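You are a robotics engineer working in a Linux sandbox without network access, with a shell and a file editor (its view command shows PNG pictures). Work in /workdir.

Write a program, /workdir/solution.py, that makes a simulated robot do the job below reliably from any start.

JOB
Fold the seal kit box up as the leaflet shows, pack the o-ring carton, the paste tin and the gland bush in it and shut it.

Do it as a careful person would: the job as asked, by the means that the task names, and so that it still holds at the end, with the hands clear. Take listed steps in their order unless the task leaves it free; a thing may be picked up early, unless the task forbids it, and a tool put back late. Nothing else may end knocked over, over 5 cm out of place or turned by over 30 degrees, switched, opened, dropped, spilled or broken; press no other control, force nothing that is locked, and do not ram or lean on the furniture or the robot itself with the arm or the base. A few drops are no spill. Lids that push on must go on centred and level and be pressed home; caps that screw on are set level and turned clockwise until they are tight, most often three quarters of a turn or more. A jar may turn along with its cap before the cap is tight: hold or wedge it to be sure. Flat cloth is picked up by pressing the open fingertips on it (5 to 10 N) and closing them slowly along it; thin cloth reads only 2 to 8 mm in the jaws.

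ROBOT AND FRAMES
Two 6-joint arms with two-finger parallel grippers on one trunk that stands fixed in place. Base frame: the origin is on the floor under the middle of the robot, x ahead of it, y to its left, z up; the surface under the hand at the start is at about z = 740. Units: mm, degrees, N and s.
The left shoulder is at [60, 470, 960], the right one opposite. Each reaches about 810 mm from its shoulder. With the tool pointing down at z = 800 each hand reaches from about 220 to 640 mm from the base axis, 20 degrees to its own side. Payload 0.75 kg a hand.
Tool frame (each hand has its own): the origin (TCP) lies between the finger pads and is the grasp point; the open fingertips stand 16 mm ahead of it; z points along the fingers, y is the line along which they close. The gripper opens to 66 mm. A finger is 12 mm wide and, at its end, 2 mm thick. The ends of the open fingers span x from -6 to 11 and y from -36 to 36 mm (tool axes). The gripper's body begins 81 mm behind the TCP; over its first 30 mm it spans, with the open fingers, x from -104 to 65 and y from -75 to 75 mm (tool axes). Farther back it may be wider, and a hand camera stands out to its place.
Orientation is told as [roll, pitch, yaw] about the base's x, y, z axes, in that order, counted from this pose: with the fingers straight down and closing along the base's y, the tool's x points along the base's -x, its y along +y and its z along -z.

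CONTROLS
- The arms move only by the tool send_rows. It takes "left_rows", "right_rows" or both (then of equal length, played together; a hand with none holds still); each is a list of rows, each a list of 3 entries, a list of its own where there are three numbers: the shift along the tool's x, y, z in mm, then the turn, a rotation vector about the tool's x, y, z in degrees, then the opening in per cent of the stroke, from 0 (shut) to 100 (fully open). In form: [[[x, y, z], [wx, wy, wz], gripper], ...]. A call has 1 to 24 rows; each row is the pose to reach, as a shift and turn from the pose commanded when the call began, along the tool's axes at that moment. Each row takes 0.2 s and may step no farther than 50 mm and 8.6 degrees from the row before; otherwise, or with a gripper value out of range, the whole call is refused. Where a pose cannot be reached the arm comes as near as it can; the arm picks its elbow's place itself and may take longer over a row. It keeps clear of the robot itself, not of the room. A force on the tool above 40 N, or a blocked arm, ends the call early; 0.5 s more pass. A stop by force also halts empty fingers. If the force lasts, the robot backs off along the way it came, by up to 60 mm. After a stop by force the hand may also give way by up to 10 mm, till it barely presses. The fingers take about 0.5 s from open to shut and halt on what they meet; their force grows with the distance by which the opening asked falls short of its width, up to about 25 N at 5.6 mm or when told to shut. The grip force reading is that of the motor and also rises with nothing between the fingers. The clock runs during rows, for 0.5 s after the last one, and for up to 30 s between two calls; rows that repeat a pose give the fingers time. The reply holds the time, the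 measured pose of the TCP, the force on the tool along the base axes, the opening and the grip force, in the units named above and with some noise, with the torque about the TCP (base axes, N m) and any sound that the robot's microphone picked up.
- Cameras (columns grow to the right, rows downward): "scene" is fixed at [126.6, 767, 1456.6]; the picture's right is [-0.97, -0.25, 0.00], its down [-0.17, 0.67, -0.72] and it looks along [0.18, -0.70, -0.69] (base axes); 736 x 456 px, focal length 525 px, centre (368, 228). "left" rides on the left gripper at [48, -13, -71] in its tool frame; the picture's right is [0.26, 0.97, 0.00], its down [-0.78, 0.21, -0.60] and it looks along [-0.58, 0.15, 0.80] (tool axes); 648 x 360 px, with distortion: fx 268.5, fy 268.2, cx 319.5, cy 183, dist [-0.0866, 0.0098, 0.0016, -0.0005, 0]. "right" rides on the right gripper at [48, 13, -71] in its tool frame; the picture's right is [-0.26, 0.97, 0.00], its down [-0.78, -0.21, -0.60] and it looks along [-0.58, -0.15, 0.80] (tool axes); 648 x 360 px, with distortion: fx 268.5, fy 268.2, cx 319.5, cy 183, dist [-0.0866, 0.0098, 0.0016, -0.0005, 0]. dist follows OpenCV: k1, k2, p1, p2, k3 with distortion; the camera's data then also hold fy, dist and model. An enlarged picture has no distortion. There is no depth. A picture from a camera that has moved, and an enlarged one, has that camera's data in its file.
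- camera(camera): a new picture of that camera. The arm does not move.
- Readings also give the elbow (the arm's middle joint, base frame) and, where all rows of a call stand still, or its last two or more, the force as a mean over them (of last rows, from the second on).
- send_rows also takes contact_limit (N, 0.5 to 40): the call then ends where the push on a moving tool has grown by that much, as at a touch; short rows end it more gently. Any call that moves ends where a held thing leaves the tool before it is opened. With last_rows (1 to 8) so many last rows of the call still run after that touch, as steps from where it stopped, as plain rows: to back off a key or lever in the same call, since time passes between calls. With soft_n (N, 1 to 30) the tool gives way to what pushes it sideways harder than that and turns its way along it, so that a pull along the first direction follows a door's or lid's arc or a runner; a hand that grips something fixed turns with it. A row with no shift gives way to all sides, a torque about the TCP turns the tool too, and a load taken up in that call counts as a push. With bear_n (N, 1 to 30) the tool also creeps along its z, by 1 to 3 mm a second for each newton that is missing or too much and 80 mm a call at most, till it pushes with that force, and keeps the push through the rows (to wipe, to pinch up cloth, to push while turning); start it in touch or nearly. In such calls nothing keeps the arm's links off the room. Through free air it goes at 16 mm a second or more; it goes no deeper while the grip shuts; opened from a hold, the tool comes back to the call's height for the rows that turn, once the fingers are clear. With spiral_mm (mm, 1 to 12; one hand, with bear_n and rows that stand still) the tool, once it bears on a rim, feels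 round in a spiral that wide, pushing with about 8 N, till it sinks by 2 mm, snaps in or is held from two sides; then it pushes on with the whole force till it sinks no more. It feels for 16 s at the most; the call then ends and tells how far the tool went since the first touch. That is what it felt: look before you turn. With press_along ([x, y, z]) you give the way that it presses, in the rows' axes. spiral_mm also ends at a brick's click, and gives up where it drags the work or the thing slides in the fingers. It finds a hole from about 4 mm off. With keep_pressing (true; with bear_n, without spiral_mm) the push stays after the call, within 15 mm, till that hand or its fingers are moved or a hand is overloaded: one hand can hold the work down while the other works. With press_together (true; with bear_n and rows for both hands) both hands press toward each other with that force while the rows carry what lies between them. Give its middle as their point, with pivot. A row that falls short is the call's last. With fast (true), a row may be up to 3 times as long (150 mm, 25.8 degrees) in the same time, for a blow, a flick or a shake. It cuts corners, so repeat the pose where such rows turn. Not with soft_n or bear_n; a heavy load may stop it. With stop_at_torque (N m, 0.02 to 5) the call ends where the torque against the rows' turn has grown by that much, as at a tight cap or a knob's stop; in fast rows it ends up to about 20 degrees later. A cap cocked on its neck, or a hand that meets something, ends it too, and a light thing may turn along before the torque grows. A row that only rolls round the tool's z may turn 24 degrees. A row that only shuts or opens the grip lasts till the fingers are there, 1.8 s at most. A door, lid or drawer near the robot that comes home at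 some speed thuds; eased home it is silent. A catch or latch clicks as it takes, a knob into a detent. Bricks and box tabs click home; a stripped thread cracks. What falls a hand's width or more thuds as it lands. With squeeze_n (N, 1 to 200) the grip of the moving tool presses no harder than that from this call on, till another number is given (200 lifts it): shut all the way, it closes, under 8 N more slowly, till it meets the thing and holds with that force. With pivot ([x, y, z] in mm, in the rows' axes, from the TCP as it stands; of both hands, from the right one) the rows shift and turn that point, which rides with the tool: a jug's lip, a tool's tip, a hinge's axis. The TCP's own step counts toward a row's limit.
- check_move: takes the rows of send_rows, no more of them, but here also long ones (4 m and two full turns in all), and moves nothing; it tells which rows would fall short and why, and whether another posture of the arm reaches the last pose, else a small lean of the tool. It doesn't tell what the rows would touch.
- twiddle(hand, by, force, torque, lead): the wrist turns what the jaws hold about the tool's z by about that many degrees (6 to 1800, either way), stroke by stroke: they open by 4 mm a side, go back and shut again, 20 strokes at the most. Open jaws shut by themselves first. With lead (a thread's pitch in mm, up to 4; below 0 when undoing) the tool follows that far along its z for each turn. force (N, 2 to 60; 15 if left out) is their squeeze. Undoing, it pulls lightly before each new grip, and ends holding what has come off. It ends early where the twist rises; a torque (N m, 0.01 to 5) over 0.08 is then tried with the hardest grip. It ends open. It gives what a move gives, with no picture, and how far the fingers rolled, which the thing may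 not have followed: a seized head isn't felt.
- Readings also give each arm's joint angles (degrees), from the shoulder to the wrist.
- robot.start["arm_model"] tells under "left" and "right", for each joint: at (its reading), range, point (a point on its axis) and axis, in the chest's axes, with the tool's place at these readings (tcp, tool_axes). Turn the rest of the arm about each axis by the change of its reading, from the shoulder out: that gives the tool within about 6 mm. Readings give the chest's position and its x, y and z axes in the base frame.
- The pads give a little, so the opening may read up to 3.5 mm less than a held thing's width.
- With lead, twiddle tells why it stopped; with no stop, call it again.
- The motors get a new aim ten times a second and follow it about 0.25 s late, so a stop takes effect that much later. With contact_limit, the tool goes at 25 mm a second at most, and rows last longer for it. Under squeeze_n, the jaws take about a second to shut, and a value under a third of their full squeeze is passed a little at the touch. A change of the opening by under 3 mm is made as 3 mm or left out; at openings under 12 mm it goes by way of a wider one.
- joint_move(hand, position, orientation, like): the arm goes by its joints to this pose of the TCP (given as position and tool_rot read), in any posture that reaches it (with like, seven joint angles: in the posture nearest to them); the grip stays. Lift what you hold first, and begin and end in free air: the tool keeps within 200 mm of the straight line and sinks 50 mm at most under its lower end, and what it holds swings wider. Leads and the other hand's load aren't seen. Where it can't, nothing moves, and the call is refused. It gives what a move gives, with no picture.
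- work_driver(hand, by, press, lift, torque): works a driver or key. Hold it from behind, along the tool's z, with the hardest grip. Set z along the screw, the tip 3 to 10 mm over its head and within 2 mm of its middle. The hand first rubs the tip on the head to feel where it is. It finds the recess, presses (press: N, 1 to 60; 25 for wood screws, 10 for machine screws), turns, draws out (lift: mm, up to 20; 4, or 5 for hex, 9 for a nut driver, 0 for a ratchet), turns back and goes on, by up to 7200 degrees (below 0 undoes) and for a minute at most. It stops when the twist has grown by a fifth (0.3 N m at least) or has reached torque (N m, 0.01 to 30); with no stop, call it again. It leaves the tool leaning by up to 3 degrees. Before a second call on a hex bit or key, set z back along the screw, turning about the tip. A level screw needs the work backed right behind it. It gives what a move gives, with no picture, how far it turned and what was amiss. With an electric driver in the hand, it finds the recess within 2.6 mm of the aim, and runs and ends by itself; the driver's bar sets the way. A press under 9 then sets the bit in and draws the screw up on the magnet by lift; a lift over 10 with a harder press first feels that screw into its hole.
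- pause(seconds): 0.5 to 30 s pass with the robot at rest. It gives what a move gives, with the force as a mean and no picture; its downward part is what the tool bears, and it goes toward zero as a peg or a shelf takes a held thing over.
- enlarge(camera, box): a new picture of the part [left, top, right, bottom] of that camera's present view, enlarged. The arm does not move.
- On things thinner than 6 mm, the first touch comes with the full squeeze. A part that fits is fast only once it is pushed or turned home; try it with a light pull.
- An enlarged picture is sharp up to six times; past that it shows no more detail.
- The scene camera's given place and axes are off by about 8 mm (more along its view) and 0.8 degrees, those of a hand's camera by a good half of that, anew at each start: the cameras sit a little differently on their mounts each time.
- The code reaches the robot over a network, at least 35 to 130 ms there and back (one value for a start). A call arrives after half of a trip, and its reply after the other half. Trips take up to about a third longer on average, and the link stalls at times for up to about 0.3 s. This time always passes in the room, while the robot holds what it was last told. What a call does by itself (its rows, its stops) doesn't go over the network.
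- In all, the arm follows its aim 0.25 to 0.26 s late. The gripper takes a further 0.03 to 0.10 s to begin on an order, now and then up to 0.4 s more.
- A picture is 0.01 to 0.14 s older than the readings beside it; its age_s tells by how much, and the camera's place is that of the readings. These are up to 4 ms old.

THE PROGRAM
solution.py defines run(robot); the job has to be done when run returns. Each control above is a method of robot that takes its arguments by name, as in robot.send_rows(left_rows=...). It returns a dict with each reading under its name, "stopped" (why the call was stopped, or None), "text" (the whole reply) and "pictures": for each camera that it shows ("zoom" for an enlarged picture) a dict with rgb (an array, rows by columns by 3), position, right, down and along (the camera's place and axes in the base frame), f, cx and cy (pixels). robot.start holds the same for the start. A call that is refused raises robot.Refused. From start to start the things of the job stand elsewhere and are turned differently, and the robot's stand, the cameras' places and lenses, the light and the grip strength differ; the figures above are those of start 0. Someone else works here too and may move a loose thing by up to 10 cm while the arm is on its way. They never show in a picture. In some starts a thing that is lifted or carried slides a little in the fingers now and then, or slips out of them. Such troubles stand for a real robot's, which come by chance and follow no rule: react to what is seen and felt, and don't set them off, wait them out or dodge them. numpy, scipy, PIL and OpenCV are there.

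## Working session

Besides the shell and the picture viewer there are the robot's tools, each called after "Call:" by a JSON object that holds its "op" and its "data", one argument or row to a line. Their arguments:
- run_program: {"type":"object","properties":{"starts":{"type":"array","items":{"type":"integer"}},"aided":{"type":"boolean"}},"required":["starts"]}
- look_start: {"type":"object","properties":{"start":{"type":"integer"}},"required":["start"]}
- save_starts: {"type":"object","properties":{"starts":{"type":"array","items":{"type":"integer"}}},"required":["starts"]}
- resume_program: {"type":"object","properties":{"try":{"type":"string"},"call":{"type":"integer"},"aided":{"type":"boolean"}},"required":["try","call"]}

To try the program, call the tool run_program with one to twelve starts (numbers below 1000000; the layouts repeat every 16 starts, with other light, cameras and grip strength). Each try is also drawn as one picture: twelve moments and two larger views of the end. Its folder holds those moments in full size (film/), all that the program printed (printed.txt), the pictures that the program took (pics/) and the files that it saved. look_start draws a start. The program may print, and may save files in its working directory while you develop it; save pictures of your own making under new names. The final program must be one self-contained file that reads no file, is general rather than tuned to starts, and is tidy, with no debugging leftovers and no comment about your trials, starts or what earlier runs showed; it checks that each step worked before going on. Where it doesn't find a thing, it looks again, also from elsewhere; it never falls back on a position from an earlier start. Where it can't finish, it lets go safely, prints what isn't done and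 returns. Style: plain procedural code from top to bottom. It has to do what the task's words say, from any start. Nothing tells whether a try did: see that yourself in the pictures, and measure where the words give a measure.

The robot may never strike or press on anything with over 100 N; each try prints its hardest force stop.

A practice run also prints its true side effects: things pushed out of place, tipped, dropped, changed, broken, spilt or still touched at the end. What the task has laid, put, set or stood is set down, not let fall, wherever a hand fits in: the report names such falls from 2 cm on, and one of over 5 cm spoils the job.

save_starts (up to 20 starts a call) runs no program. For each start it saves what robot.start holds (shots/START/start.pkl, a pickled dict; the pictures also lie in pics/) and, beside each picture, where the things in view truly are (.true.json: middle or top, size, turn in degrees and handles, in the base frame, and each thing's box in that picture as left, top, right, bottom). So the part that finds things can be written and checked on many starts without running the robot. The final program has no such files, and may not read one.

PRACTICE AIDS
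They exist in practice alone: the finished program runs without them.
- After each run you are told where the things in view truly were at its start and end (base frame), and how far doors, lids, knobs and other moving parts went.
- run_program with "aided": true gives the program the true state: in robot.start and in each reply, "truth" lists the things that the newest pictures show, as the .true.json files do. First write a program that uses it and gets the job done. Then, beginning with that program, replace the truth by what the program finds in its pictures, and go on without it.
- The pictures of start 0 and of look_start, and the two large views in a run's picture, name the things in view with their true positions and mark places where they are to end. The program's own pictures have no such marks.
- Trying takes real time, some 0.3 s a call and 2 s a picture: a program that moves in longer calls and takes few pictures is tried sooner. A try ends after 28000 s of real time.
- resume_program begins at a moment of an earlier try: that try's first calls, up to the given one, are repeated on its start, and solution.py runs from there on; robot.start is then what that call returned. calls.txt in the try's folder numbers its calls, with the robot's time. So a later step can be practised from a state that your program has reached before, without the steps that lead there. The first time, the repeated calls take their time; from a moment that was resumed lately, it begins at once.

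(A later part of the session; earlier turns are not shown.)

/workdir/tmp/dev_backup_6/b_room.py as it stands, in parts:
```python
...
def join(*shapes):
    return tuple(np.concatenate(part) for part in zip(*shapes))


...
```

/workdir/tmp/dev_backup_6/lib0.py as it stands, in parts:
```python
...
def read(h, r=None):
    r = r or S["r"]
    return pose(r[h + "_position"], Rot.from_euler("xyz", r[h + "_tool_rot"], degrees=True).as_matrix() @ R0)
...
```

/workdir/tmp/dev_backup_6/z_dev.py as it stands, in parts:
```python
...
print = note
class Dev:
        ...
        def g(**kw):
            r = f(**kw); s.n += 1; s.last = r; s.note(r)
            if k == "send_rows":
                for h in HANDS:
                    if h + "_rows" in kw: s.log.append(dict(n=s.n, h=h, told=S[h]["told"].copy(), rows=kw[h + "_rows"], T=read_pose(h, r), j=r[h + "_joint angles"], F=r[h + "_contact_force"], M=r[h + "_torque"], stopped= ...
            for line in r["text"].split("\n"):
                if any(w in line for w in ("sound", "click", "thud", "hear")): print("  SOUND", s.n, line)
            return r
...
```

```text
truly, parts that move: seal kit box inner wall turns from 90 (shut) to 0 (open) degrees: -0 at the start, -0 to 109.9 on the way, 87.8 at the end; seal kit box wall top turns from 90 (shut) to 0 (open) degrees: -0 at the start, -0.5 to 97.8 on the way, 91.4 at the end; seal kit box left front ear turns from 90 (shut) to 0 (open) degrees: -0 at the start, -42.9 to 148.6 on the way, 89.6 at the end; seal kit box front wall turns from 90 (shut) to 0 (open) degrees: -0 at the start, -1.8 to 90.6 on the way, 89.4 at the end; seal kit box left side turns from 90 (shut) to 0 (open) degrees: 0 at the start, 0 to 152 on the way, 89.9 at the end; seal kit box left back ear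 turns from 90 (shut) to 0 (open) degrees: 0 at the start, -43.3 to 148.4 on the way, 87.5 at the end; seal kit box back wall turns from 90 (shut) to 0 (open) degrees: -0 at the start, -1.2 to 90.4 on the way, 43.1 at the end; seal kit box right front ear turns from 90 (shut) to 0 (open) degrees: -0 at the start, -37.1 to 147.4 on the way, 89.6 at the end
NOT DONE fold_lid_flaps the box was lost from sight

start 132: the program ran to its end; ended at 1771 s after 740 calls; force stops 3, the hardest at 46 N; side effects: none; picture: runs/075_start132/film.png
truly, at the start (base frame, mm): seal kit box middle [290.0, 115.0, 741.0], turned 13.0 degrees; o-ring carton middle [437.0, -105.0, 750.0], turned -169.0 degrees; seal kit box inside top [289.0, 117.0, 743.0], turned 13.0 degrees; paste tin middle [241.0, -223.0, 749.0], turned 2.0 degrees; gland bush middle [380.0, -261.0, 750.0], turned 134.0 degrees; seal kit box right side middle [399.0, 141.0, 741.0], turned to 0.0 degrees (shut 90.0, open 0.0); seal kit box back wall middle [265.0, 219.0, 741.0], turned to -0.0 degrees (shut 90.0, open 0.0); seal kit box front wall middle [315.0, 11.0, 741.0], turned to -0.0 degrees (shut 90.0, open 0.0); seal kit box right back ear middle [374.0, 245.0, 741.0], turned to 0.0 degrees (shut 90.0, open 0.0); seal kit box right front ear middle [424.0, 37.0, 741.0], turned to -0.0 degrees (shut 90.0, open 0.0); seal kit box wall top middle [321.0, -17.0, 741.0], turned to -0.0 degrees (shut 90.0, open 0.0); seal kit box left side middle [181.0, 89.0, 741.0], turned to 0.0 degrees (shut 90.0, open 0.0); jack ram middle [382.0, -357.0, 820.0], turned -90.0 degrees; seal kit box inner wall middle [328.0, -45.0, 741.0], turned to -0.0 degrees (shut 90.0, open 0.0); seal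 kit box left front ear middle [206.0, -16.0, 741.0], turned to -0.0 degrees (shut 90.0, open 0.0); seal kit box leaflet middle [617.0, 146.0, 873.0], turned -88.0 degrees
truly, at the end (base frame, mm): seal kit box middle [346.0, 57.0, 741.0], turned 8.0 degrees; jack ram middle [382.0, -357.0, 820.0], turned -90.0 degrees; oil tank middle [462.0, -367.0, 808.0], turned -90.0 degrees; wiper ring middle [294.0, -359.0, 769.0], turned -90.0 degrees; ram cylinder middle [466.0, -457.0, 805.0], turned -90.0 degrees; top nut middle [374.0, -449.0, 771.0], turned -90.0 degrees; tank o-ring middle [282.0, -454.0, 769.0], turned -90.0 degrees; jack parts board middle [374.0, -409.0, 755.0], turned -90.0 degrees; seal kit box back wall middle [334.0, 138.0, 767.0], turned to 87.6 degrees (shut 90.0, open 0.0); seal kit box left back ear middle [277.0, 126.0, 767.0], turned to 89.5 degrees (shut 90.0, open 0.0); seal kit box lid middle [345.0, 64.0, 789.0], turned to 94.7 degrees (shut 90.0, open 0.0); jack base middle [389.0, -640.0, 788.0], turned -90.0 degrees; seal kit box leaflet middle [617.0, 146.0, 873.0], turned -88.0 degrees; seal kit box right lid wing middle [426.0, 72.0, 770.0], turned to 89.5 degrees (shut 90.0, open 0.0); seal kit box right side middle [432.0, 68.0, 767.0], turned to 89.7 degrees (shut 90.0, open 0.0); seal kit box wall top middle [356.0, -21.0, 793.0], turned to 90.4 degrees (shut 90.0, open 0.0)
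truly, parts that move: seal kit box right side turns from 90 (shut) to 0 (open) degrees: 0 at the start, 0 to 149.1 on the way, 89.7 at the end; seal kit box back wall turns from 90 (shut) to 0 (open) degrees: -0 at the start, -1.2 to 90.5 on the way, 87.6 at the end; seal kit box front wall turns from 90 (shut) to 0 (open) degrees: -0 at the start, -3 to 90.6 on the way, 89.4 at the end; seal kit box right back ear turns from 90 (shut) to 0 (open) degrees: 0 at the start, -29.8 to 148.5 on the way, 89.5 at the end; seal kit box right front ear turns from 90 (shut) to 0 (open) degrees: -0 at the start, -29.4 to 148.2 on the way, 89.6 at the end; seal kit box wall top turns from 90 (shut) to 0 (open) degrees: -0 at the start, -0.6 to 97.7 on the way, 90.4 at the end; seal kit box left side turns from 90 (shut) to 0 (open) degrees: 0 at the start, 0 to 149.2 on the way, 89.7 at the end; seal kit box inner wall turns from 90 (shut) to 0 (open) degrees: -0 at the start, -0.1 to 109.6 on the way, 88.8 at the end
DONE

start 130: the program ran to its end; ended at 1571 s after 644 calls; force stops 0; side effects: none; picture: runs/075_start130/film.png
truly, at the start (base frame, mm): seal kit box middle [367.0, 116.0, 741.0], turned 32.0 degrees; o-ring carton middle [477.0, -101.0, 750.0], turned -79.0 degrees; seal kit box inside top [366.0, 118.0, 743.0], turned 32.0 degrees; paste tin middle [578.0, -107.0, 749.0], turned -140.0 degrees; gland bush middle [300.0, -82.0, 750.0], turned -5.0 degrees; seal kit box right back ear middle [405.0, 266.0, 741.0], turned to 0.0 degrees (shut 90.0, open 0.0); seal kit box right side middle [462.0, 176.0, 741.0], turned to -0.0 degrees (shut 90.0, open 0.0); seal kit box back wall middle [310.0, 207.0, 741.0], turned to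 -0.0 degrees (shut 90.0, open 0.0); jack ram middle [432.0, -207.0, 820.0], turned -90.0 degrees; seal kit box right lid wing middle [340.0, 350.0, 741.0], turned to 0.0 degrees (shut 90.0, open 0.0); seal kit box lid middle [255.0, 294.0, 741.0], turned to -0.0 degrees (shut 90.0, open 0.0); wiper ring middle [344.0, -209.0, 769.0], turned -90.0 degrees; seal kit box right front ear middle [519.0, 85.0, 741.0], turned to -0.0 degrees (shut 90.0, open 0.0); oil tank middle [512.0, -217.0, 808.0], turned -90.0 degrees; seal kit box left front ear middle [329.0, -34.0, 741.0], turned to -0.0 degrees (shut 90.0, open 0.0); seal kit box front wall middle [424.0, 26.0, 741.0], turned to -0.0 degrees (shut 90.0, open 0.0)
truly, at the end (base frame, mm): tank o-ring middle [332.0, -304.0, 769.0], turned -90.0 degrees; jack ram middle [432.0, -207.0, 820.0], turned -90.0 degrees; top nut middle [424.0, -299.0, 771.0], turned -90.0 degrees; ram cylinder middle [516.0, -307.0, 805.0], turned -90.0 degrees; wiper ring middle [344.0, -209.0, 769.0], turned -90.0 degrees; jack parts board middle [424.0, -259.0, 755.0], turned -90.0 degrees; oil tank middle [512.0, -217.0, 808.0], turned -90.0 degrees; jack base middle [439.0, -490.0, 788.0], turned -90.0 degrees; seal kit box back wall middle [337.0, 139.0, 767.0], turned to 87.6 degrees (shut 90.0, open 0.0); seal kit box left back ear middle [280.0, 126.0, 767.0], turned to 89.4 degrees (shut 90.0, open 0.0); clevis pin middle [330.0, -662.0, 775.0], turned -90.0 degrees; seal kit box lid middle [348.0, 65.0, 791.0], turned to 93.5 degrees (shut 90.0, open 0.0); pump plunger middle [452.0, -658.0, 786.0], turned -90.0 degrees; seal kit box right lid wing middle [430.0, 74.0, 771.0], turned to 88.0 degrees (shut 90.0, open 0.0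); pump lever middle [390.0, -692.0, 771.0], turned -90.0 degrees; seal kit box right side middle [435.0, 71.0, 767.0], turned to 90.1 degrees (shut 90.0, open 0.0)
truly, parts that move: seal kit box right back ear turns from 90 (shut) to 0 (open) degrees: 0 at the start, -39.8 to 148.4 on the way, 89.5 at the end; seal kit box right side turns from 90 (shut) to 0 (open) degrees: -0 at the start, -0 to 151.1 on the way, 90.1 at the end; seal kit box back wall turns from 90 (shut) to 0 (open) degrees: -0 at the start, -0.8 to 91 on the way, 87.6 at the end; seal kit box right lid wing turns from 90 (shut) to 0 (open) degrees: 0 at the start, 0 to 147.7 on the way, 88 at the end; seal kit box lid turns from 90 (shut) to 0 (open) degrees: -0 at the start, -2 to 94.8 on the way, 93.5 at the end; seal kit box right front ear turns from 90 (shut) to 0 (open) degrees: -0 at the start, -39.4 to 147.4 on the way, 89.6 at the end; seal kit box left front ear turns from 90 (shut) to 0 (open) degrees: -0 at the start, -29.8 to 148.6 on the way, 89.6 at the end; seal kit box front wall turns from 90 (shut) to 0 (open) degrees: -0 at the start, -2.2 to 90.5 on the way, 89.4 at the end
DONE

start 135: the program ran to its end; ended at 1617 s after 656 calls; force stops 0; side effects: none; picture: runs/075_start135/film.png
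truly, at the start (base frame, mm): seal kit box middle [370.0, 236.0, 741.0], turned -4.0 degrees; o-ring carton middle [361.0, -25.0, 750.0], turned 69.0 degrees; seal kit box inside top [370.0, 238.0, 743.0], turned -4.0 degrees; paste tin middle [570.0, -27.0, 749.0], turned -74.0 degrees; gland bush middle [451.0, -92.0, 750.0], turned -108.0 degrees; seal kit box right back ear middle [489.0, 336.0, 741.0], turned to 0.0 degrees (shut 90.0, open 0.0); seal kit box back wall middle [377.0, 343.0, 741.0], turned to -0.0 degrees (shut 90.0, open 0.0); seal kit box right side middle [482.0, 229.0, 741.0], turned to 0.0 degrees (shut 90.0, open 0.0); seal kit box right lid wing middle [486.0, 442.0, 741.0], turned to 0.0 degrees (shut 90.0, open 0.0); jack ram middle [482.0, -207.0, 820.0], turned -90.0 degrees; wiper ring middle [394.0, -209.0, 769.0], turned -90.0 degrees; seal kit box lid middle [384.0, 445.0, 741.0], turned to 0.0 degrees (shut 90.0, open 0.0); seal kit box leaflet middle [726.0, 320.0, 873.0], turned -88.0 degrees; tank o-ring middle [382.0, -304.0, 769.0], turned -90.0 degrees; seal kit box right front ear middle [475.0, 122.0, 741.0], turned to -0.0 degrees (shut 90.0, open 0.0); seal kit box left back ear middle [266.0, 350.0, 741.0], turned to 0.0 degrees (shut 90.0, open 0.0)
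truly, at the end (base frame, mm): seal kit box middle [347.0, 119.0, 741.0], turned 8.0 degrees; seal kit box inside top [347.0, 120.0, 743.0], turned 8.0 degrees; tank o-ring middle [382.0, -304.0, 769.0], turned -90.0 degrees; jack ram middle [482.0, -207.0, 820.0], turned -90.0 degrees; top nut middle [474.0, -299.0, 771.0], turned -90.0 degrees; wiper ring middle [394.0, -209.0, 769.0], turned -90.0 degrees; seal kit box back wall middle [335.0, 200.0, 767.0], turned to 87.7 degrees (shut 90.0, open 0.0); ram cylinder middle [566.0, -307.0, 805.0], turned -90.0 degrees; seal kit box left back ear middle [279.0, 188.0, 767.0], turned to 89.5 degrees (shut 90.0, open 0.0); jack parts board middle [474.0, -259.0, 755.0], turned -90.0 degrees; jack base middle [489.0, -490.0, 788.0], turned -90.0 degrees; oil tank middle [562.0, -217.0, 808.0], turned -90.0 degrees; seal kit box lid middle [346.0, 126.0, 789.0], turned to 94.8 degrees (shut 90.0, open 0.0); seal kit box right lid wing middle [428.0, 135.0, 769.0], turned to 88.0 degrees (shut 90.0, open 0.0); seal kit box right side middle [433.0, 131.0, 767.0], turned to 89.7 degrees (shut 90.0, open 0.0); seal kit box left lid wing middle [265.0, 111.0, 769.0], turned to 88.7 degrees (shut 90.0, open 0.0)
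truly, parts that move: seal kit box right back ear turns from 90 (shut) to 0 (open) degrees: 0 at the start, -36.6 to 148.1 on the way, 89.5 at the end; seal kit box back wall turns from 90 (shut) to 0 (open) degrees: -0 at the start, -1.3 to 90.9 on the way, 87.7 at the end; seal kit box right side turns from 90 (shut) to 0 (open) degrees: 0 at the start, 0 to 150.5 on the way, 89.7 at the end; seal kit box right lid wing turns from 90 (shut) to 0 (open) degrees: 0 at the start, 0 to 148.8 on the way, 88 at the end; seal kit box lid turns from 90 (shut) to 0 (open) degrees: 0 at the start, -1.7 to 94.9 on the way, 94.8 at the end; seal kit box right front ear turns from 90 (shut) to 0 (open) degrees: -0 at the start, -36.1 to 148.3 on the way, 89.6 at the end; seal kit box left back ear turns from 90 (shut) to 0 (open) degrees: 0 at the start, -31.3 to 148.6 on the way, 89.5 at the end; seal kit box lid flap turns from 90 (shut) to 0 (open) degrees: 0 at the start, 0 to 130.7 on the way, 85 at the end
DONE
```

```bash
cd /workdir; grep -n "" runs/075_start139/notes.txt | sed -n '/MARK far wing/,$p' | grep -v "fits" | sed -E 's/(nearB|farB|nearF|farF|front|inner|top|near|far)=[-0-9.]+ //g' | cut -c1-220 | head -24
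```

```text
158:MARK far wing call 419 t None
159:caught 42.0 of 46.5 slant -2.8 skated False back=36.3 nearW=1.5 farW=85.5 box [382.0, 97.0, 790.0] 4.0 t36 [ 0.8 -2.  -0.9]
160:near wing left (-1, 0) stroke: width 39.8 True back=36.3 nearW=48.4 farW=85.5 box [382.0, 97.0, 790.0] 4.0 t36
164:TROUBLE the box was lost from sight
168:TROUBLE the box was lost from sight
172:TROUBLE the box was lost from sight
173:END the box was lost from sight
174:MARK end call 500 t 1211.4
```

```bash
cd /workdir && for r in 117 136; do echo == $r; grep -n "" runs/075_start$r/notes.txt | sed -n '/MARK pack_all/,$p' | grep -v "fits" | sed -E 's/(nearB|farB|nearF|farF|front|inner|top|near|far)=[-0-9.]+ //g' | cut -c1-200 | head -28; done
```

```text
== 117
306:MARK pack_all call 758 t None
307:#763 hold r at [  1.3 -79.2  56.5] err [ 1.3 -1.6 -2.7] F [ 1.7  1.1 11.9] w 0.0 | back=36.9 flap=76.7 box [355.0, 60.0, 742.0] 9.0 t0
308:#767 lid0 l at [  2.1 230.5  95.1] err [ 2.1 -0.4  0.4] F [-0.4  1.6 -4.2] w 0.0 | nearW=87.9 lid=-1.0 flap=76.7 farW=81.6 box [355.0, 59.0, 742.0] 9.0 t0
309:#768 lid1 l at [  3.7 175.1 151.3] err [ 3.7 -0.7  1.7] F [-0.4  1.4 -4.7] w 0.0 | nearW=87.9 lid=1.4 flap=76.7 farW=81.6 box [355.0, 59.0, 742.0] 9.0 t0
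310:#769 lid2 l at [  5.2  80.1 175.9] err [ 5.2 -0.1 -1. ] F [-3.5  4.9 -0.3] w 0.0 | nearW=87.9 lid=5.4 flap=76.7 farW=81.6 box [355.0, 59.0, 742.0] 9.0 t0
311:#770 lid3 l at [  3.7  25.6 160.5] err [ 3.7  2.4 -2. ] F [-3.6  6.5  0.8] w 0.0 | nearW=87.9 lid=27.7 flap=76.7 farW=81.6 box [355.0, 59.0, 742.0] 9.0 t1
312:#771 lid4 l at [  4.7 -26.7 155.9] err [ 4.7 -7.5 30.2] F [-10.3  18.9  24.9] w 0.0 | nearW=87.9 lid=40.7 flap=76.7 farW=78.3 box [356.0, 57.0, 757.0] 9.0 t11
313:#773 before r at [  2.9 -83.3 125.2] err [ 2.9 -5.5 -2.3] F [-6.6 -7.2  0. ] w 0.0 | back=90.7 nearW=87.9 lid=40.7 flap=96.3 farW=77.8 box [362.0, 27.0, 741.0] 9.0 t0
314:#774 tucked r at [  4.4 -60.3 109.2] err [ 4.4 -4.2  0.6] F [-6.1 -6.   2.3] w 0.0 | nearW=87.9 lid=40.7 flap=127.5 farW=77.8 box [362.0, 27.0, 741.0] 9.0 t0
315:#775 down l at [ 11.8 -38.3 136.7] err [11.8 -7.9 29.6] F [-5.2 14.  23.1] w 0.0 | nearW=87.9 lid=40.9 flap=119.7 farW=77.2 box [370.0, 15.0, 741.0] 9.0 t0
316:#775 down r at [  3.2 -65.   84. ] err [ 3.2 -2.8  0.4] F [ 2.1 -0.6  1.8] w 0.0 | nearW=87.9 lid=40.9 flap=119.7 farW=77.2 box [370.0, 15.0, 741.0] 9.0 t0
317:#776 down l at [ 15.4 -47.4 136.1] err [ 15.4 -11.2  43.1] F [-7.5 18.4 30.6] w 0.0 | nearW=87.9 lid=40.9 flap=123.6 farW=76.9 box [375.0, 7.0, 741.0] 8.0 t0
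318:#776 down r at [  4.5 -67.5  67.8] err [ 4.5 -2.6  2. ] F [1.7 0.3 3. ] w 0.0 | nearW=87.9 lid=40.9 flap=123.6 farW=76.9 box [375.0, 7.0, 741.0] 8.0 t0
319:stopped: stopped in row 4 (left hand): the force on the tool passed its limit at 40 N (the readings are from after the stop); the commanded pose is now the measured one
320:#777 down l at [ 17.8 -52.5 136.9] err [0. 0. 0.] F [ 1.1 -1.8  1.4] w 0.0 | nearW=87.9 lid=40.6 flap=126.3 farW=77.1 box [379.0, 1.0, 741.0] 8.0 t0
321:#777 down r at [  5.1 -70.8  64.4] err [0. 0. 0.] F [ 0.4 -0.5 -1.6] w 0.0 | nearW=87.9 lid=40.6 flap=126.3 farW=77.1 box [379.0, 1.0, 741.0] 8.0 t0
322:#778 free l at [ 18.  -52.2 137.2] err [0.2 0.3 0.4] F [ 1.7 -0.5  2.6] w 0.0 | nearW=87.9 lid=40.3 flap=80.0 farW=77.1 box [379.0, 1.0, 741.0] 8.0 t0
323:stopped: stopped in row 14 (left hand): the force on the tool passed its limit at 40 N (the readings are from after the stop); the commanded pose is now the measured one
324:#779 home2 l at [ 23.1 -58.7 137. ] err [0. 0. 0.] F [ 2.3 -1.9  3.7] w 0.0 | nearW=87.9 lid=40.6 flap=78.5 farW=76.8 box [385.0, -5.0, 741.0] 8.0 t0
325:#780 off l at [ 21.  -38.7 168.5] err [-0.  -0.6  3.3] F [ 4.8 -7.1 -2.5] w 0.0 | nearW=87.9 lid=31.0 flap=77.3 farW=76.8 box [385.0, -6.0, 741.0] 8.0 t0
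326:catch up right True 0.7 0.4
327:catch up left True 6.7 1.2
330:look 35 lid call 796 t None clear 0.76 box [378.3  -6.7 740. ] 7.8 tilt -0.0 back=46 lid=17 flap=82 nearW=87 farW=80 || OFF 0.9 -0.8 0.2 flap:82/77 farW:80/77
331:#801 hold r at [  0.5 -76.9  57.4] err [ 0.5  0.7 -1.8] F [ 0.4  2.6 13.6] w 0.8 | back=43.8 box [385.0, -7.0, 741.0] 8.0 t0
332:#806 lid0 l at [  3.7 186.2 147.7] err [ 3.7 -0.4  5.2] F [ 0.8  0.7 -4.9] w 0.0 | nearW=87.9 lid=19.9 flap=77.2 farW=76.8 box [385.0, -7.0, 741.0] 8.0 t0
333:#807 lid1 l at [  4.3 142.5 168.2] err [4.3 0.1 3. ] F [-4.2  4.5 -0.2] w 0.0 | nearW=87.9 lid=21.4 flap=77.2 farW=76.8 box [385.0, -7.0, 741.0] 8.0 t0
334:#808 lid2 l at [  2.7  43.2 174. ] err [ 2.7 -0.7  3.4] F [-3.5  6.6 -0.7] w 0.0 | nearW=87.9 lid=29.3 flap=77.2 farW=76.8 box [385.0, -7.0, 741.0] 8.0 t0
335:#809 lid3 l at [  3.3  24.  165.8] err [3.3 0.8 3.3] F [-3.9  6.9  1. ] w 0.0 | nearW=87.9 lid=32.1 flap=77.2 farW=76.8 box [385.0, -7.0, 741.0] 8.0 t0
== 136
277:MARK pack_all call 754 t None
278:#759 hold r at [  0.3 -80.5  55.8] err [ 0.3 -3.  -3.4] F [ 0.7  0.6 12.8] w 0.0 | back=36.5 flap=77.4 box [379.0, 72.0, 741.0] -1.0 t0
279:#762 lid0 l at [ -1.5 232.8  90.7] err [-1.5 -0.1 -0.8] F [ 3.6 -0.1 -4.7] w 0.0 | nearW=85.6 lid=-0.7 flap=77.4 farW=82.4 box [379.0, 72.0, 741.0] -1.0 t0
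280:#763 lid1 l at [  0.1 176.1 148.8] err [ 0.1  0.3 -0.9] F [ 0.3  0.8 -4.9] w 0.0 | nearW=85.6 lid=1.5 flap=77.4 farW=82.4 box [379.0, 72.0, 742.0] -1.0 t0
281:#764 lid2 l at [  2.2  81.  176.6] err [ 2.2  0.8 -0.4] F [-5.3  3.   0.1] w 0.0 | nearW=85.6 lid=5.6 flap=77.4 farW=82.4 box [379.0, 72.0, 742.0] -1.0 t0
282:#765 lid3 l at [  2.1  26.1 160.6] err [ 2.1  2.9 -1.8] F [-5.3  6.2 -0.3] w 0.0 | nearW=85.6 lid=28.8 flap=77.4 farW=82.4 box [379.0, 72.0, 742.0] -1.0 t0
283:#766 lid4 l at [  6.1 -18.7 153.9] err [ 6.1  0.5 28.2] F [-16.   22.6  27.3] w 0.0 | nearW=85.6 lid=40.7 flap=77.4 farW=80.1 box [383.0, 70.0, 754.0] -2.0 t9
284:#768 before r at [  0.4 -78.6 128. ] err [ 0.4 -0.6 -0.1] F [-5.5 -6.   2.1] w 0.0 | back=90.8 nearW=85.6 lid=40.6 flap=83.0 farW=78.6 box [390.0, 46.0, 741.0] -7.0 t0
285:#769 tucked r at [  2.8 -57.3 109.7] err [ 2.8 -1.2  1. ] F [-4.8 -7.8  1.7] w 0.0 | nearW=85.6 lid=40.7 flap=119.4 farW=78.4 box [390.0, 46.0, 741.0] -7.0 t0
286:#770 down l at [ 18.1 -31.1 139.9] err [18.1 -0.7 32.9] F [-7.6 15.1 25.4] w 0.0 | nearW=85.6 lid=40.8 flap=109.6 farW=77.9 box [394.0, 33.0, 741.0] -7.0 t0
287:#770 down r at [  2.5 -63.1  84.6] err [ 2.5 -1.   1. ] F [0.9 1.6 3.2] w 0.0 | nearW=85.6 lid=40.8 flap=109.6 farW=77.9 box [394.0, 33.0, 741.0] -7.0 t0
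288:#771 down l at [ 22.3 -40.4 139.2] err [22.3 -4.2 46.2] F [-9.7 19.2 32.7] w 0.0 | nearW=85.6 lid=40.8 flap=116.2 farW=77.6 box [398.0, 24.0, 741.0] -8.0 t0
289:#771 down r at [  3.2 -65.3  67.7] err [ 3.2 -0.4  1.8] F [0.7 1.2 2.4] w 0.0 | nearW=85.6 lid=40.8 flap=116.2 farW=77.6 box [398.0, 24.0, 741.0] -8.0 t0
290:stopped: stopped in row 3 (left hand): the force on the tool passed its limit at 40 N (the readings are from after the stop); the commanded pose is now the measured one
291:#772 down l at [ 24.6 -41.  137.6] err [0. 0. 0.] F [ 3.3 -2.6 -0.8] w 0.0 | nearW=85.6 lid=39.8 flap=103.7 farW=77.4 box [398.0, 17.0, 741.0] -7.0 t0
292:#772 down r at [  3.6 -68.1  64.3] err [0. 0. 0.] F [0.5 1.4 0.5] w 0.0 | nearW=85.6 lid=39.8 flap=103.7 farW=77.4 box [398.0, 17.0, 741.0] -7.0 t0
293:#773 free l at [ 24.4 -40.9 137.7] err [-0.1  0.1  0.1] F [ 2.1 -1.6 -0.6] w 0.0 | nearW=85.6 lid=39.8 flap=68.8 farW=77.4 box [398.0, 17.0, 741.0] -7.0 t0
294:stopped: stopped in row 15 (left hand): the force on the tool passed its limit at 40 N (the readings are from after the stop); the commanded pose is now the measured one
295:#774 home2 l at [ 30.5 -48.1 136.1] err [0. 0. 0.] F [0.9 0.7 2.7] w 0.4 | nearW=85.6 lid=40.5 flap=69.3 farW=77.1 box [404.0, 9.0, 741.0] -6.0 t0
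296:#775 off l at [ 29.  -28.8 169.8] err [ 1.6 -0.3  4.9] F [ 6.3 -4.8 -1.4] w 0.0 | nearW=85.6 lid=31.0 flap=69.3 farW=77.1 box [404.0, 9.0, 741.0] -6.0 t0
297:catch up right True 2.1 0.5
298:catch up left True 7.6 1.4
301:look 40 lid call 791 t None clear 0.75 box [406.6   7.9 740. ] -5.3 tilt -0.0 back=42 lid=22 flap=66 nearW=85 farW=74 || OFF 1.6 -1.2 0.5 farW:74/77
302:#796 hold r at [ -0.5 -80.5  55.6] err [-0.5 -2.9 -3.6] F [-0.6  0.7 13.9] w 0.0 | back=43.7 box [404.0, 9.0, 741.0] -6.0 t0
303:#801 lid0 l at [  3.1 188.1 141.5] err [ 3.1 -0.7  1.6] F [-0.4 -0.2 -4.5] w 0.0 | back=43.7 nearW=85.6 lid=19.8 flap=69.4 farW=77.1 box [404.0, 9.0, 741.0] -6.0 t0
304:#802 lid1 l at [  2.6 131.6 168.8] err [2.6 0.1 0.9] F [ 0.2  1.3 -4.1] w 0.0 | back=60.0 nearW=85.6 lid=22.4 flap=69.4 farW=77.1 box [404.0, 9.0, 741.0] -6.0 t0
305:#803 lid2 l at [  3.2  34.5 168.6] err [3.2 1.1 2.1] F [-6.7  5.1  0.6] w 0.0 | back=86.3 nearW=85.6 lid=29.7 flap=69.4 farW=77.1 box [404.0, 9.0, 741.0] -6.0 t0
306:#804 lid3 l at [  2.9  25.  163.2] err [2.9 1.8 0.7] F [-6.2  6.3 -0.1] w 0.0 | back=88.3 nearW=85.6 lid=31.9 flap=69.4 farW=77.1 box [404.0, 9.0, 741.0] -6.0 t0
```

```bash
cd /workdir && cat > tmp/q8.py <<'E'
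import glob, re
import numpy as np
rows=[]
for f in sorted(glob.glob("/workdir/runs/07[15]_*/notes.txt")):
    L=open(f).read().split("\n")
    for i,l in enumerate(L):
        if l.startswith("caught"):
            m=re.match(r"caught ([\d.]+) of ([\d.]+) slant (\S+) skated (\w+).*\[([^\]]*)\]$", l)
            d=[float(x) for x in m[5].split()]
            n=L[i+1]; s=re.match(r"(.*) (left|right) (\(.*\)) stroke: width ([\d.]+) (\w+)", n)
            rows.append((f.split("/")[3][3:], s[1] if s else "-", s[2] if s else "", s[3] if s else "", float(m[2])-float(m[1]), float(m[3]), d, float(m[2])-float(s[4]) if s else None, s[5] if s else "slid"))
print(len(rows))
import collections
print(collections.Counter((r[1],r[8]) for r in rows))
ok=[r for r in rows if r[8]=="True"]
print("lifted: slid", np.percentile([r[4] for r in ok],[0,10,50,90,100]).round(1), "z", np.percentile([r[6][2] for r in ok],[0,10,50,90,100]).round(1), "end", np.percentile([r[7] for r in ok],[0,10,50,90,100]).round(1))
for r in ok:
    if r[0] in ("_start120","_start139") or r[4]>4.2: print(r[0],r[1],r[2],r[3],round(r[4],1),round(r[5],1),r[6],round(r[7],1))
E
python3 tmp/q8.py
```

```text
251
Counter({('far', 'False'): 41, ('inner', 'False'): 38, ('far wing', 'False'): 35, ('far', 'True'): 23, ('near', 'True'): 22, ('far wing', 'True'): 21, ('near wing', 'True'): 21, ('flap', 'True'): 21, ('near wing', 'False'): 11, ('inner', 'True'): 9, ('near', 'False'): 5, ('flap', 'False'): 3, ('-', 'slid'): 1})
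lifted: slid [-3.5  0.4  2.8  5.1  8.7] z [-3.2 -2.4 -1.  -0.2  0.5] end [ 6.3  6.5  7.3 11.  12.9]
_start100 near left (-1, 0) 6.1 -2.8 [1.5, -1.2, -0.9] 7.9
_start100 flap left (1, 0) 4.3 -2.8 [-0.1, 0.7, -0.9] 6.3
_start103 far left (1, 0) 8.7 -2.8 [1.1, 1.2, -2.5] 11.1
_start103 far wing left (1, 0) 4.2 -2.8 [0.3, 1.4, -2.9] 8.4
_start103 near wing left (1, 0) 6.3 -1.8 [5.4, -1.8, -2.4] 7.7
_start120 far left (1, 0) 3.9 -2.8 [0.5, -0.4, -0.6] 7.5
_start120 near left (-1, 0) 4.3 -2.8 [0.2, -1.8, -1.0] 6.8
_start123 far left (1, 0) 8.6 -2.8 [1.5, 0.7, -2.3] 12.0
_start123 far wing left (1, 0) 7.8 -2.8 [3.5, 1.6, -2.0] 10.7
_start126 near wing left (1, 0) 4.2 -2.8 [2.2, -2.0, -1.0] 7.8
_start127 inner left (-1, 0) 4.6 -2.8 [1.5, -0.3, -2.4] 12.7
_start137 flap left (1, 0) 5.5 -2.8 [-1.4, 1.6, -1.4] 12.0
_start98 near left (1, 0) 4.2 -2.8 [2.1, -4.1, -0.1] 6.8
_start98 far wing left (1, 0) 4.4 -1.8 [0.0, 1.3, 0.1] 9.1
_start112 far left (1, 0) 5.4 -2.8 [-0.2, 2.0, -0.8] 7.5
_start112 far wing left (1, 0) 4.7 -2.8 [-2.2, 0.4, -0.8] 6.7
_start113 near wing left (1, 0) 4.7 -2.8 [2.6, -1.5, -0.8] 7.1
_start122 far wing left (1, 0) 5.8 -2.8 [2.1, 0.7, -0.6] 8.4
_start124 far left (1, 0) 4.9 -2.8 [-1.5, -1.6, 0.1] 7.2
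_start124 inner left (-1, 0) 4.4 -2.8 [2.6, -1.5, 0.0] 12.9
_start124 near wing left (1, 0) 4.7 -2.8 [0.8, -0.6, -0.3] 9.1
_start132 near left (1, 0) 6.0 -2.8 [0.8, -1.2, -0.1] 7.6
_start132 far wing left (1, 0) 4.8 -2.8 [-1.0, 0.2, 0.0] 6.6
_start135 near wing left (1, 0) 7.6 -2.8 [2.7, -0.6, -1.4] 9.3
_start136 inner left (-1, 0) 4.2 -2.8 [2.6, -0.5, -0.2] 12.5
_start136 near wing left (1, 0) 4.3 -2.8 [2.0, -1.0, -0.5] 7.4
_start136 flap left (1, 0) 4.9 -2.8 [-1.0, 4.8, -0.8] 11.3
_start139 far left (1, 0) 0.5 -2.8 [2.6, 0.8, -1.6] 9.3
_start139 near left (1, 0) 3.5 -2.8 [1.3, -2.4, -1.1] 7.3
_start139 far wing left (1, 0) 4.0 -2.8 [2.0, 2.0, -1.2] 8.3
_start139 near wing left (-1, 0) 4.5 -2.8 [0.8, -2.0, -0.9] 6.7
_start143 inner left (-1, 0) 5.4 -2.8 [1.7, 0.5, -1.9] 12.9
_start143 far wing left (1, 0) 5.5 -2.8 [1.0, -1.4, -2.0] 8.0
```

```bash
cd /workdir && cat > tmp/q9.py <<'E'
import glob, re
for f in sorted(glob.glob("/workdir/runs/07[15]_*/notes.txt")):
    L=open(f).read().split("\n"); out=[]; peak={}; cur=None
    for i,l in enumerate(L):
        m=re.match(r"(far|near) wing pinch",l)
        if m: cur=m[1]; fs=[]
        if l.startswith("pressed") and cur:
            k=re.search(cur+r"W=([\d.]+)",l); p=l.split(); fs.append((float(p[1]),float(p[3]),float(k[1]) if k else 0))
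        if l.startswith("look") and cur:
            if fs:
                e=re.search(cur+r"W=([\d.]+)",l); out.append(f"{cur[0]}: Fmax{max(x[0] for x in fs):.0f} est{max(x[1] for x in fs):.0f}/{fs[-1][1]:.0f} true{max(x[2] for x in fs):.0f}/{fs[-1][2]:.0f} seen{e[1] if e else '?'}")
            cur=None
        if " lid4 " in l and not any("LID" in o for o in out):
            p=L[i-1]; g=lambda k,s:(re.search(k+r"=([-\d.]+)",s) or [0,'?'])[1]
            out.append(f"LID n{g('nearW',p)} f{g('farW',p)} -> {g(' lid',l)}")
    print(f.split("/")[3][9:], " | ".join(out))
E
python3 tmp/q9.py
```

```text
100 f: Fmax13 est154/144 true155/145 seen88 | n: Fmax13 est148/147 true146/145 seen86 | LID n? f87.5 -> 54.4
103 f: Fmax13 est148/144 true157/150 seen90 | n: Fmax16 est147/147 true148/148 seen88 | LID n88.1 f92.0 -> 54.3
118 f: Fmax10 est148/146 true150/147 seen87 | n: Fmax10 est148/147 true146/145 seen85 | LID n86.5 f87.0 -> 54.6
120 
123 f: Fmax10 est150/145 true152/146 seen88 | n: Fmax16 est150/147 true148/145 seen85 | LID n86.0 f87.0 -> 54.1
125 f: Fmax10 est147/145 true147/144 seen85 | n: Fmax10 est148/146 true145/144 seen85 | LID n86.0 f86.3 -> 55.2
126 f: Fmax10 est148/145 true150/146 seen87 | n: Fmax16 est148/146 true149/147 seen87 | LID n88.5 f87.4 -> 53.2
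127 f: Fmax10 est146/145 true150/148 seen89 | n: Fmax16 est147/146 true148/148 seen87
137 f: Fmax10 est150/145 true151/146 seen86 | n: Fmax10 est147/146 true144/143 seen84 | LID n84.8 f87.6 -> 54.6
98 f: Fmax10 est145/144 true147/146 seen84 | n: Fmax13 est148/146 true147/146 seen86 | LID n86.9 f86.3 -> 55.4
112 f: Fmax10 est149/149 true150/150 seen86 | n: Fmax10 est149/147 true145/142 seen83 | LID n84.7 f87.7 -> 53.3
113 f: Fmax13 est148/148 true148/148 seen87 | n: Fmax16 est149/146 true148/144 seen86 | LID n87.1 f88.2 -> 54.0
115 f: Fmax10 est153/147 true150/144 seen87 | n: Fmax10 est147/146 true143/142 seen83 | LID n84.5 f86.7 -> 54.3
117 f: Fmax22 est153/137 true145/136 seen82 | n: Fmax16 est150/147 true150/145 seen87 | LID n87.9 f81.6 -> 40.7
122 f: Fmax10 est146/146 true149/148 seen86 | n: Fmax16 est150/146 true150/146 seen87 | LID n88.1 f85.3 -> 54.9
124 f: Fmax10 est150/143 true151/144 seen86 | n: Fmax16 est148/147 true150/148 seen88 | LID n88.3 f87.8 -> 54.8
130 f: Fmax13 est148/144 true148/144 seen86 | n: Fmax10 est149/146 true145/142 seen84 | LID n85.9 f85.4 -> 54.0
132 f: Fmax13 est152/146 true153/147 seen90 | n: Fmax10 est147/146 true144/144 seen85 | LID n85.9 f89.5 -> 54.7
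135 f: Fmax10 est147/144 true149/145 seen86 | n: Fmax19 est148/146 true150/148 seen89 | LID n89.0 f88.0 -> 54.8
136 f: Fmax13 est147/147 true147/146 seen83 | n: Fmax16 est152/147 true149/144 seen84 | LID n85.6 f82.4 -> 40.7
139 f: Fmax22 est155/136 true148/136 seen83
143 f: Fmax10 est146/145 true148/148 seen86 | n: Fmax16 est153/148 true153/146 seen89 | LID n89.9 f85.1 -> 53.7
```

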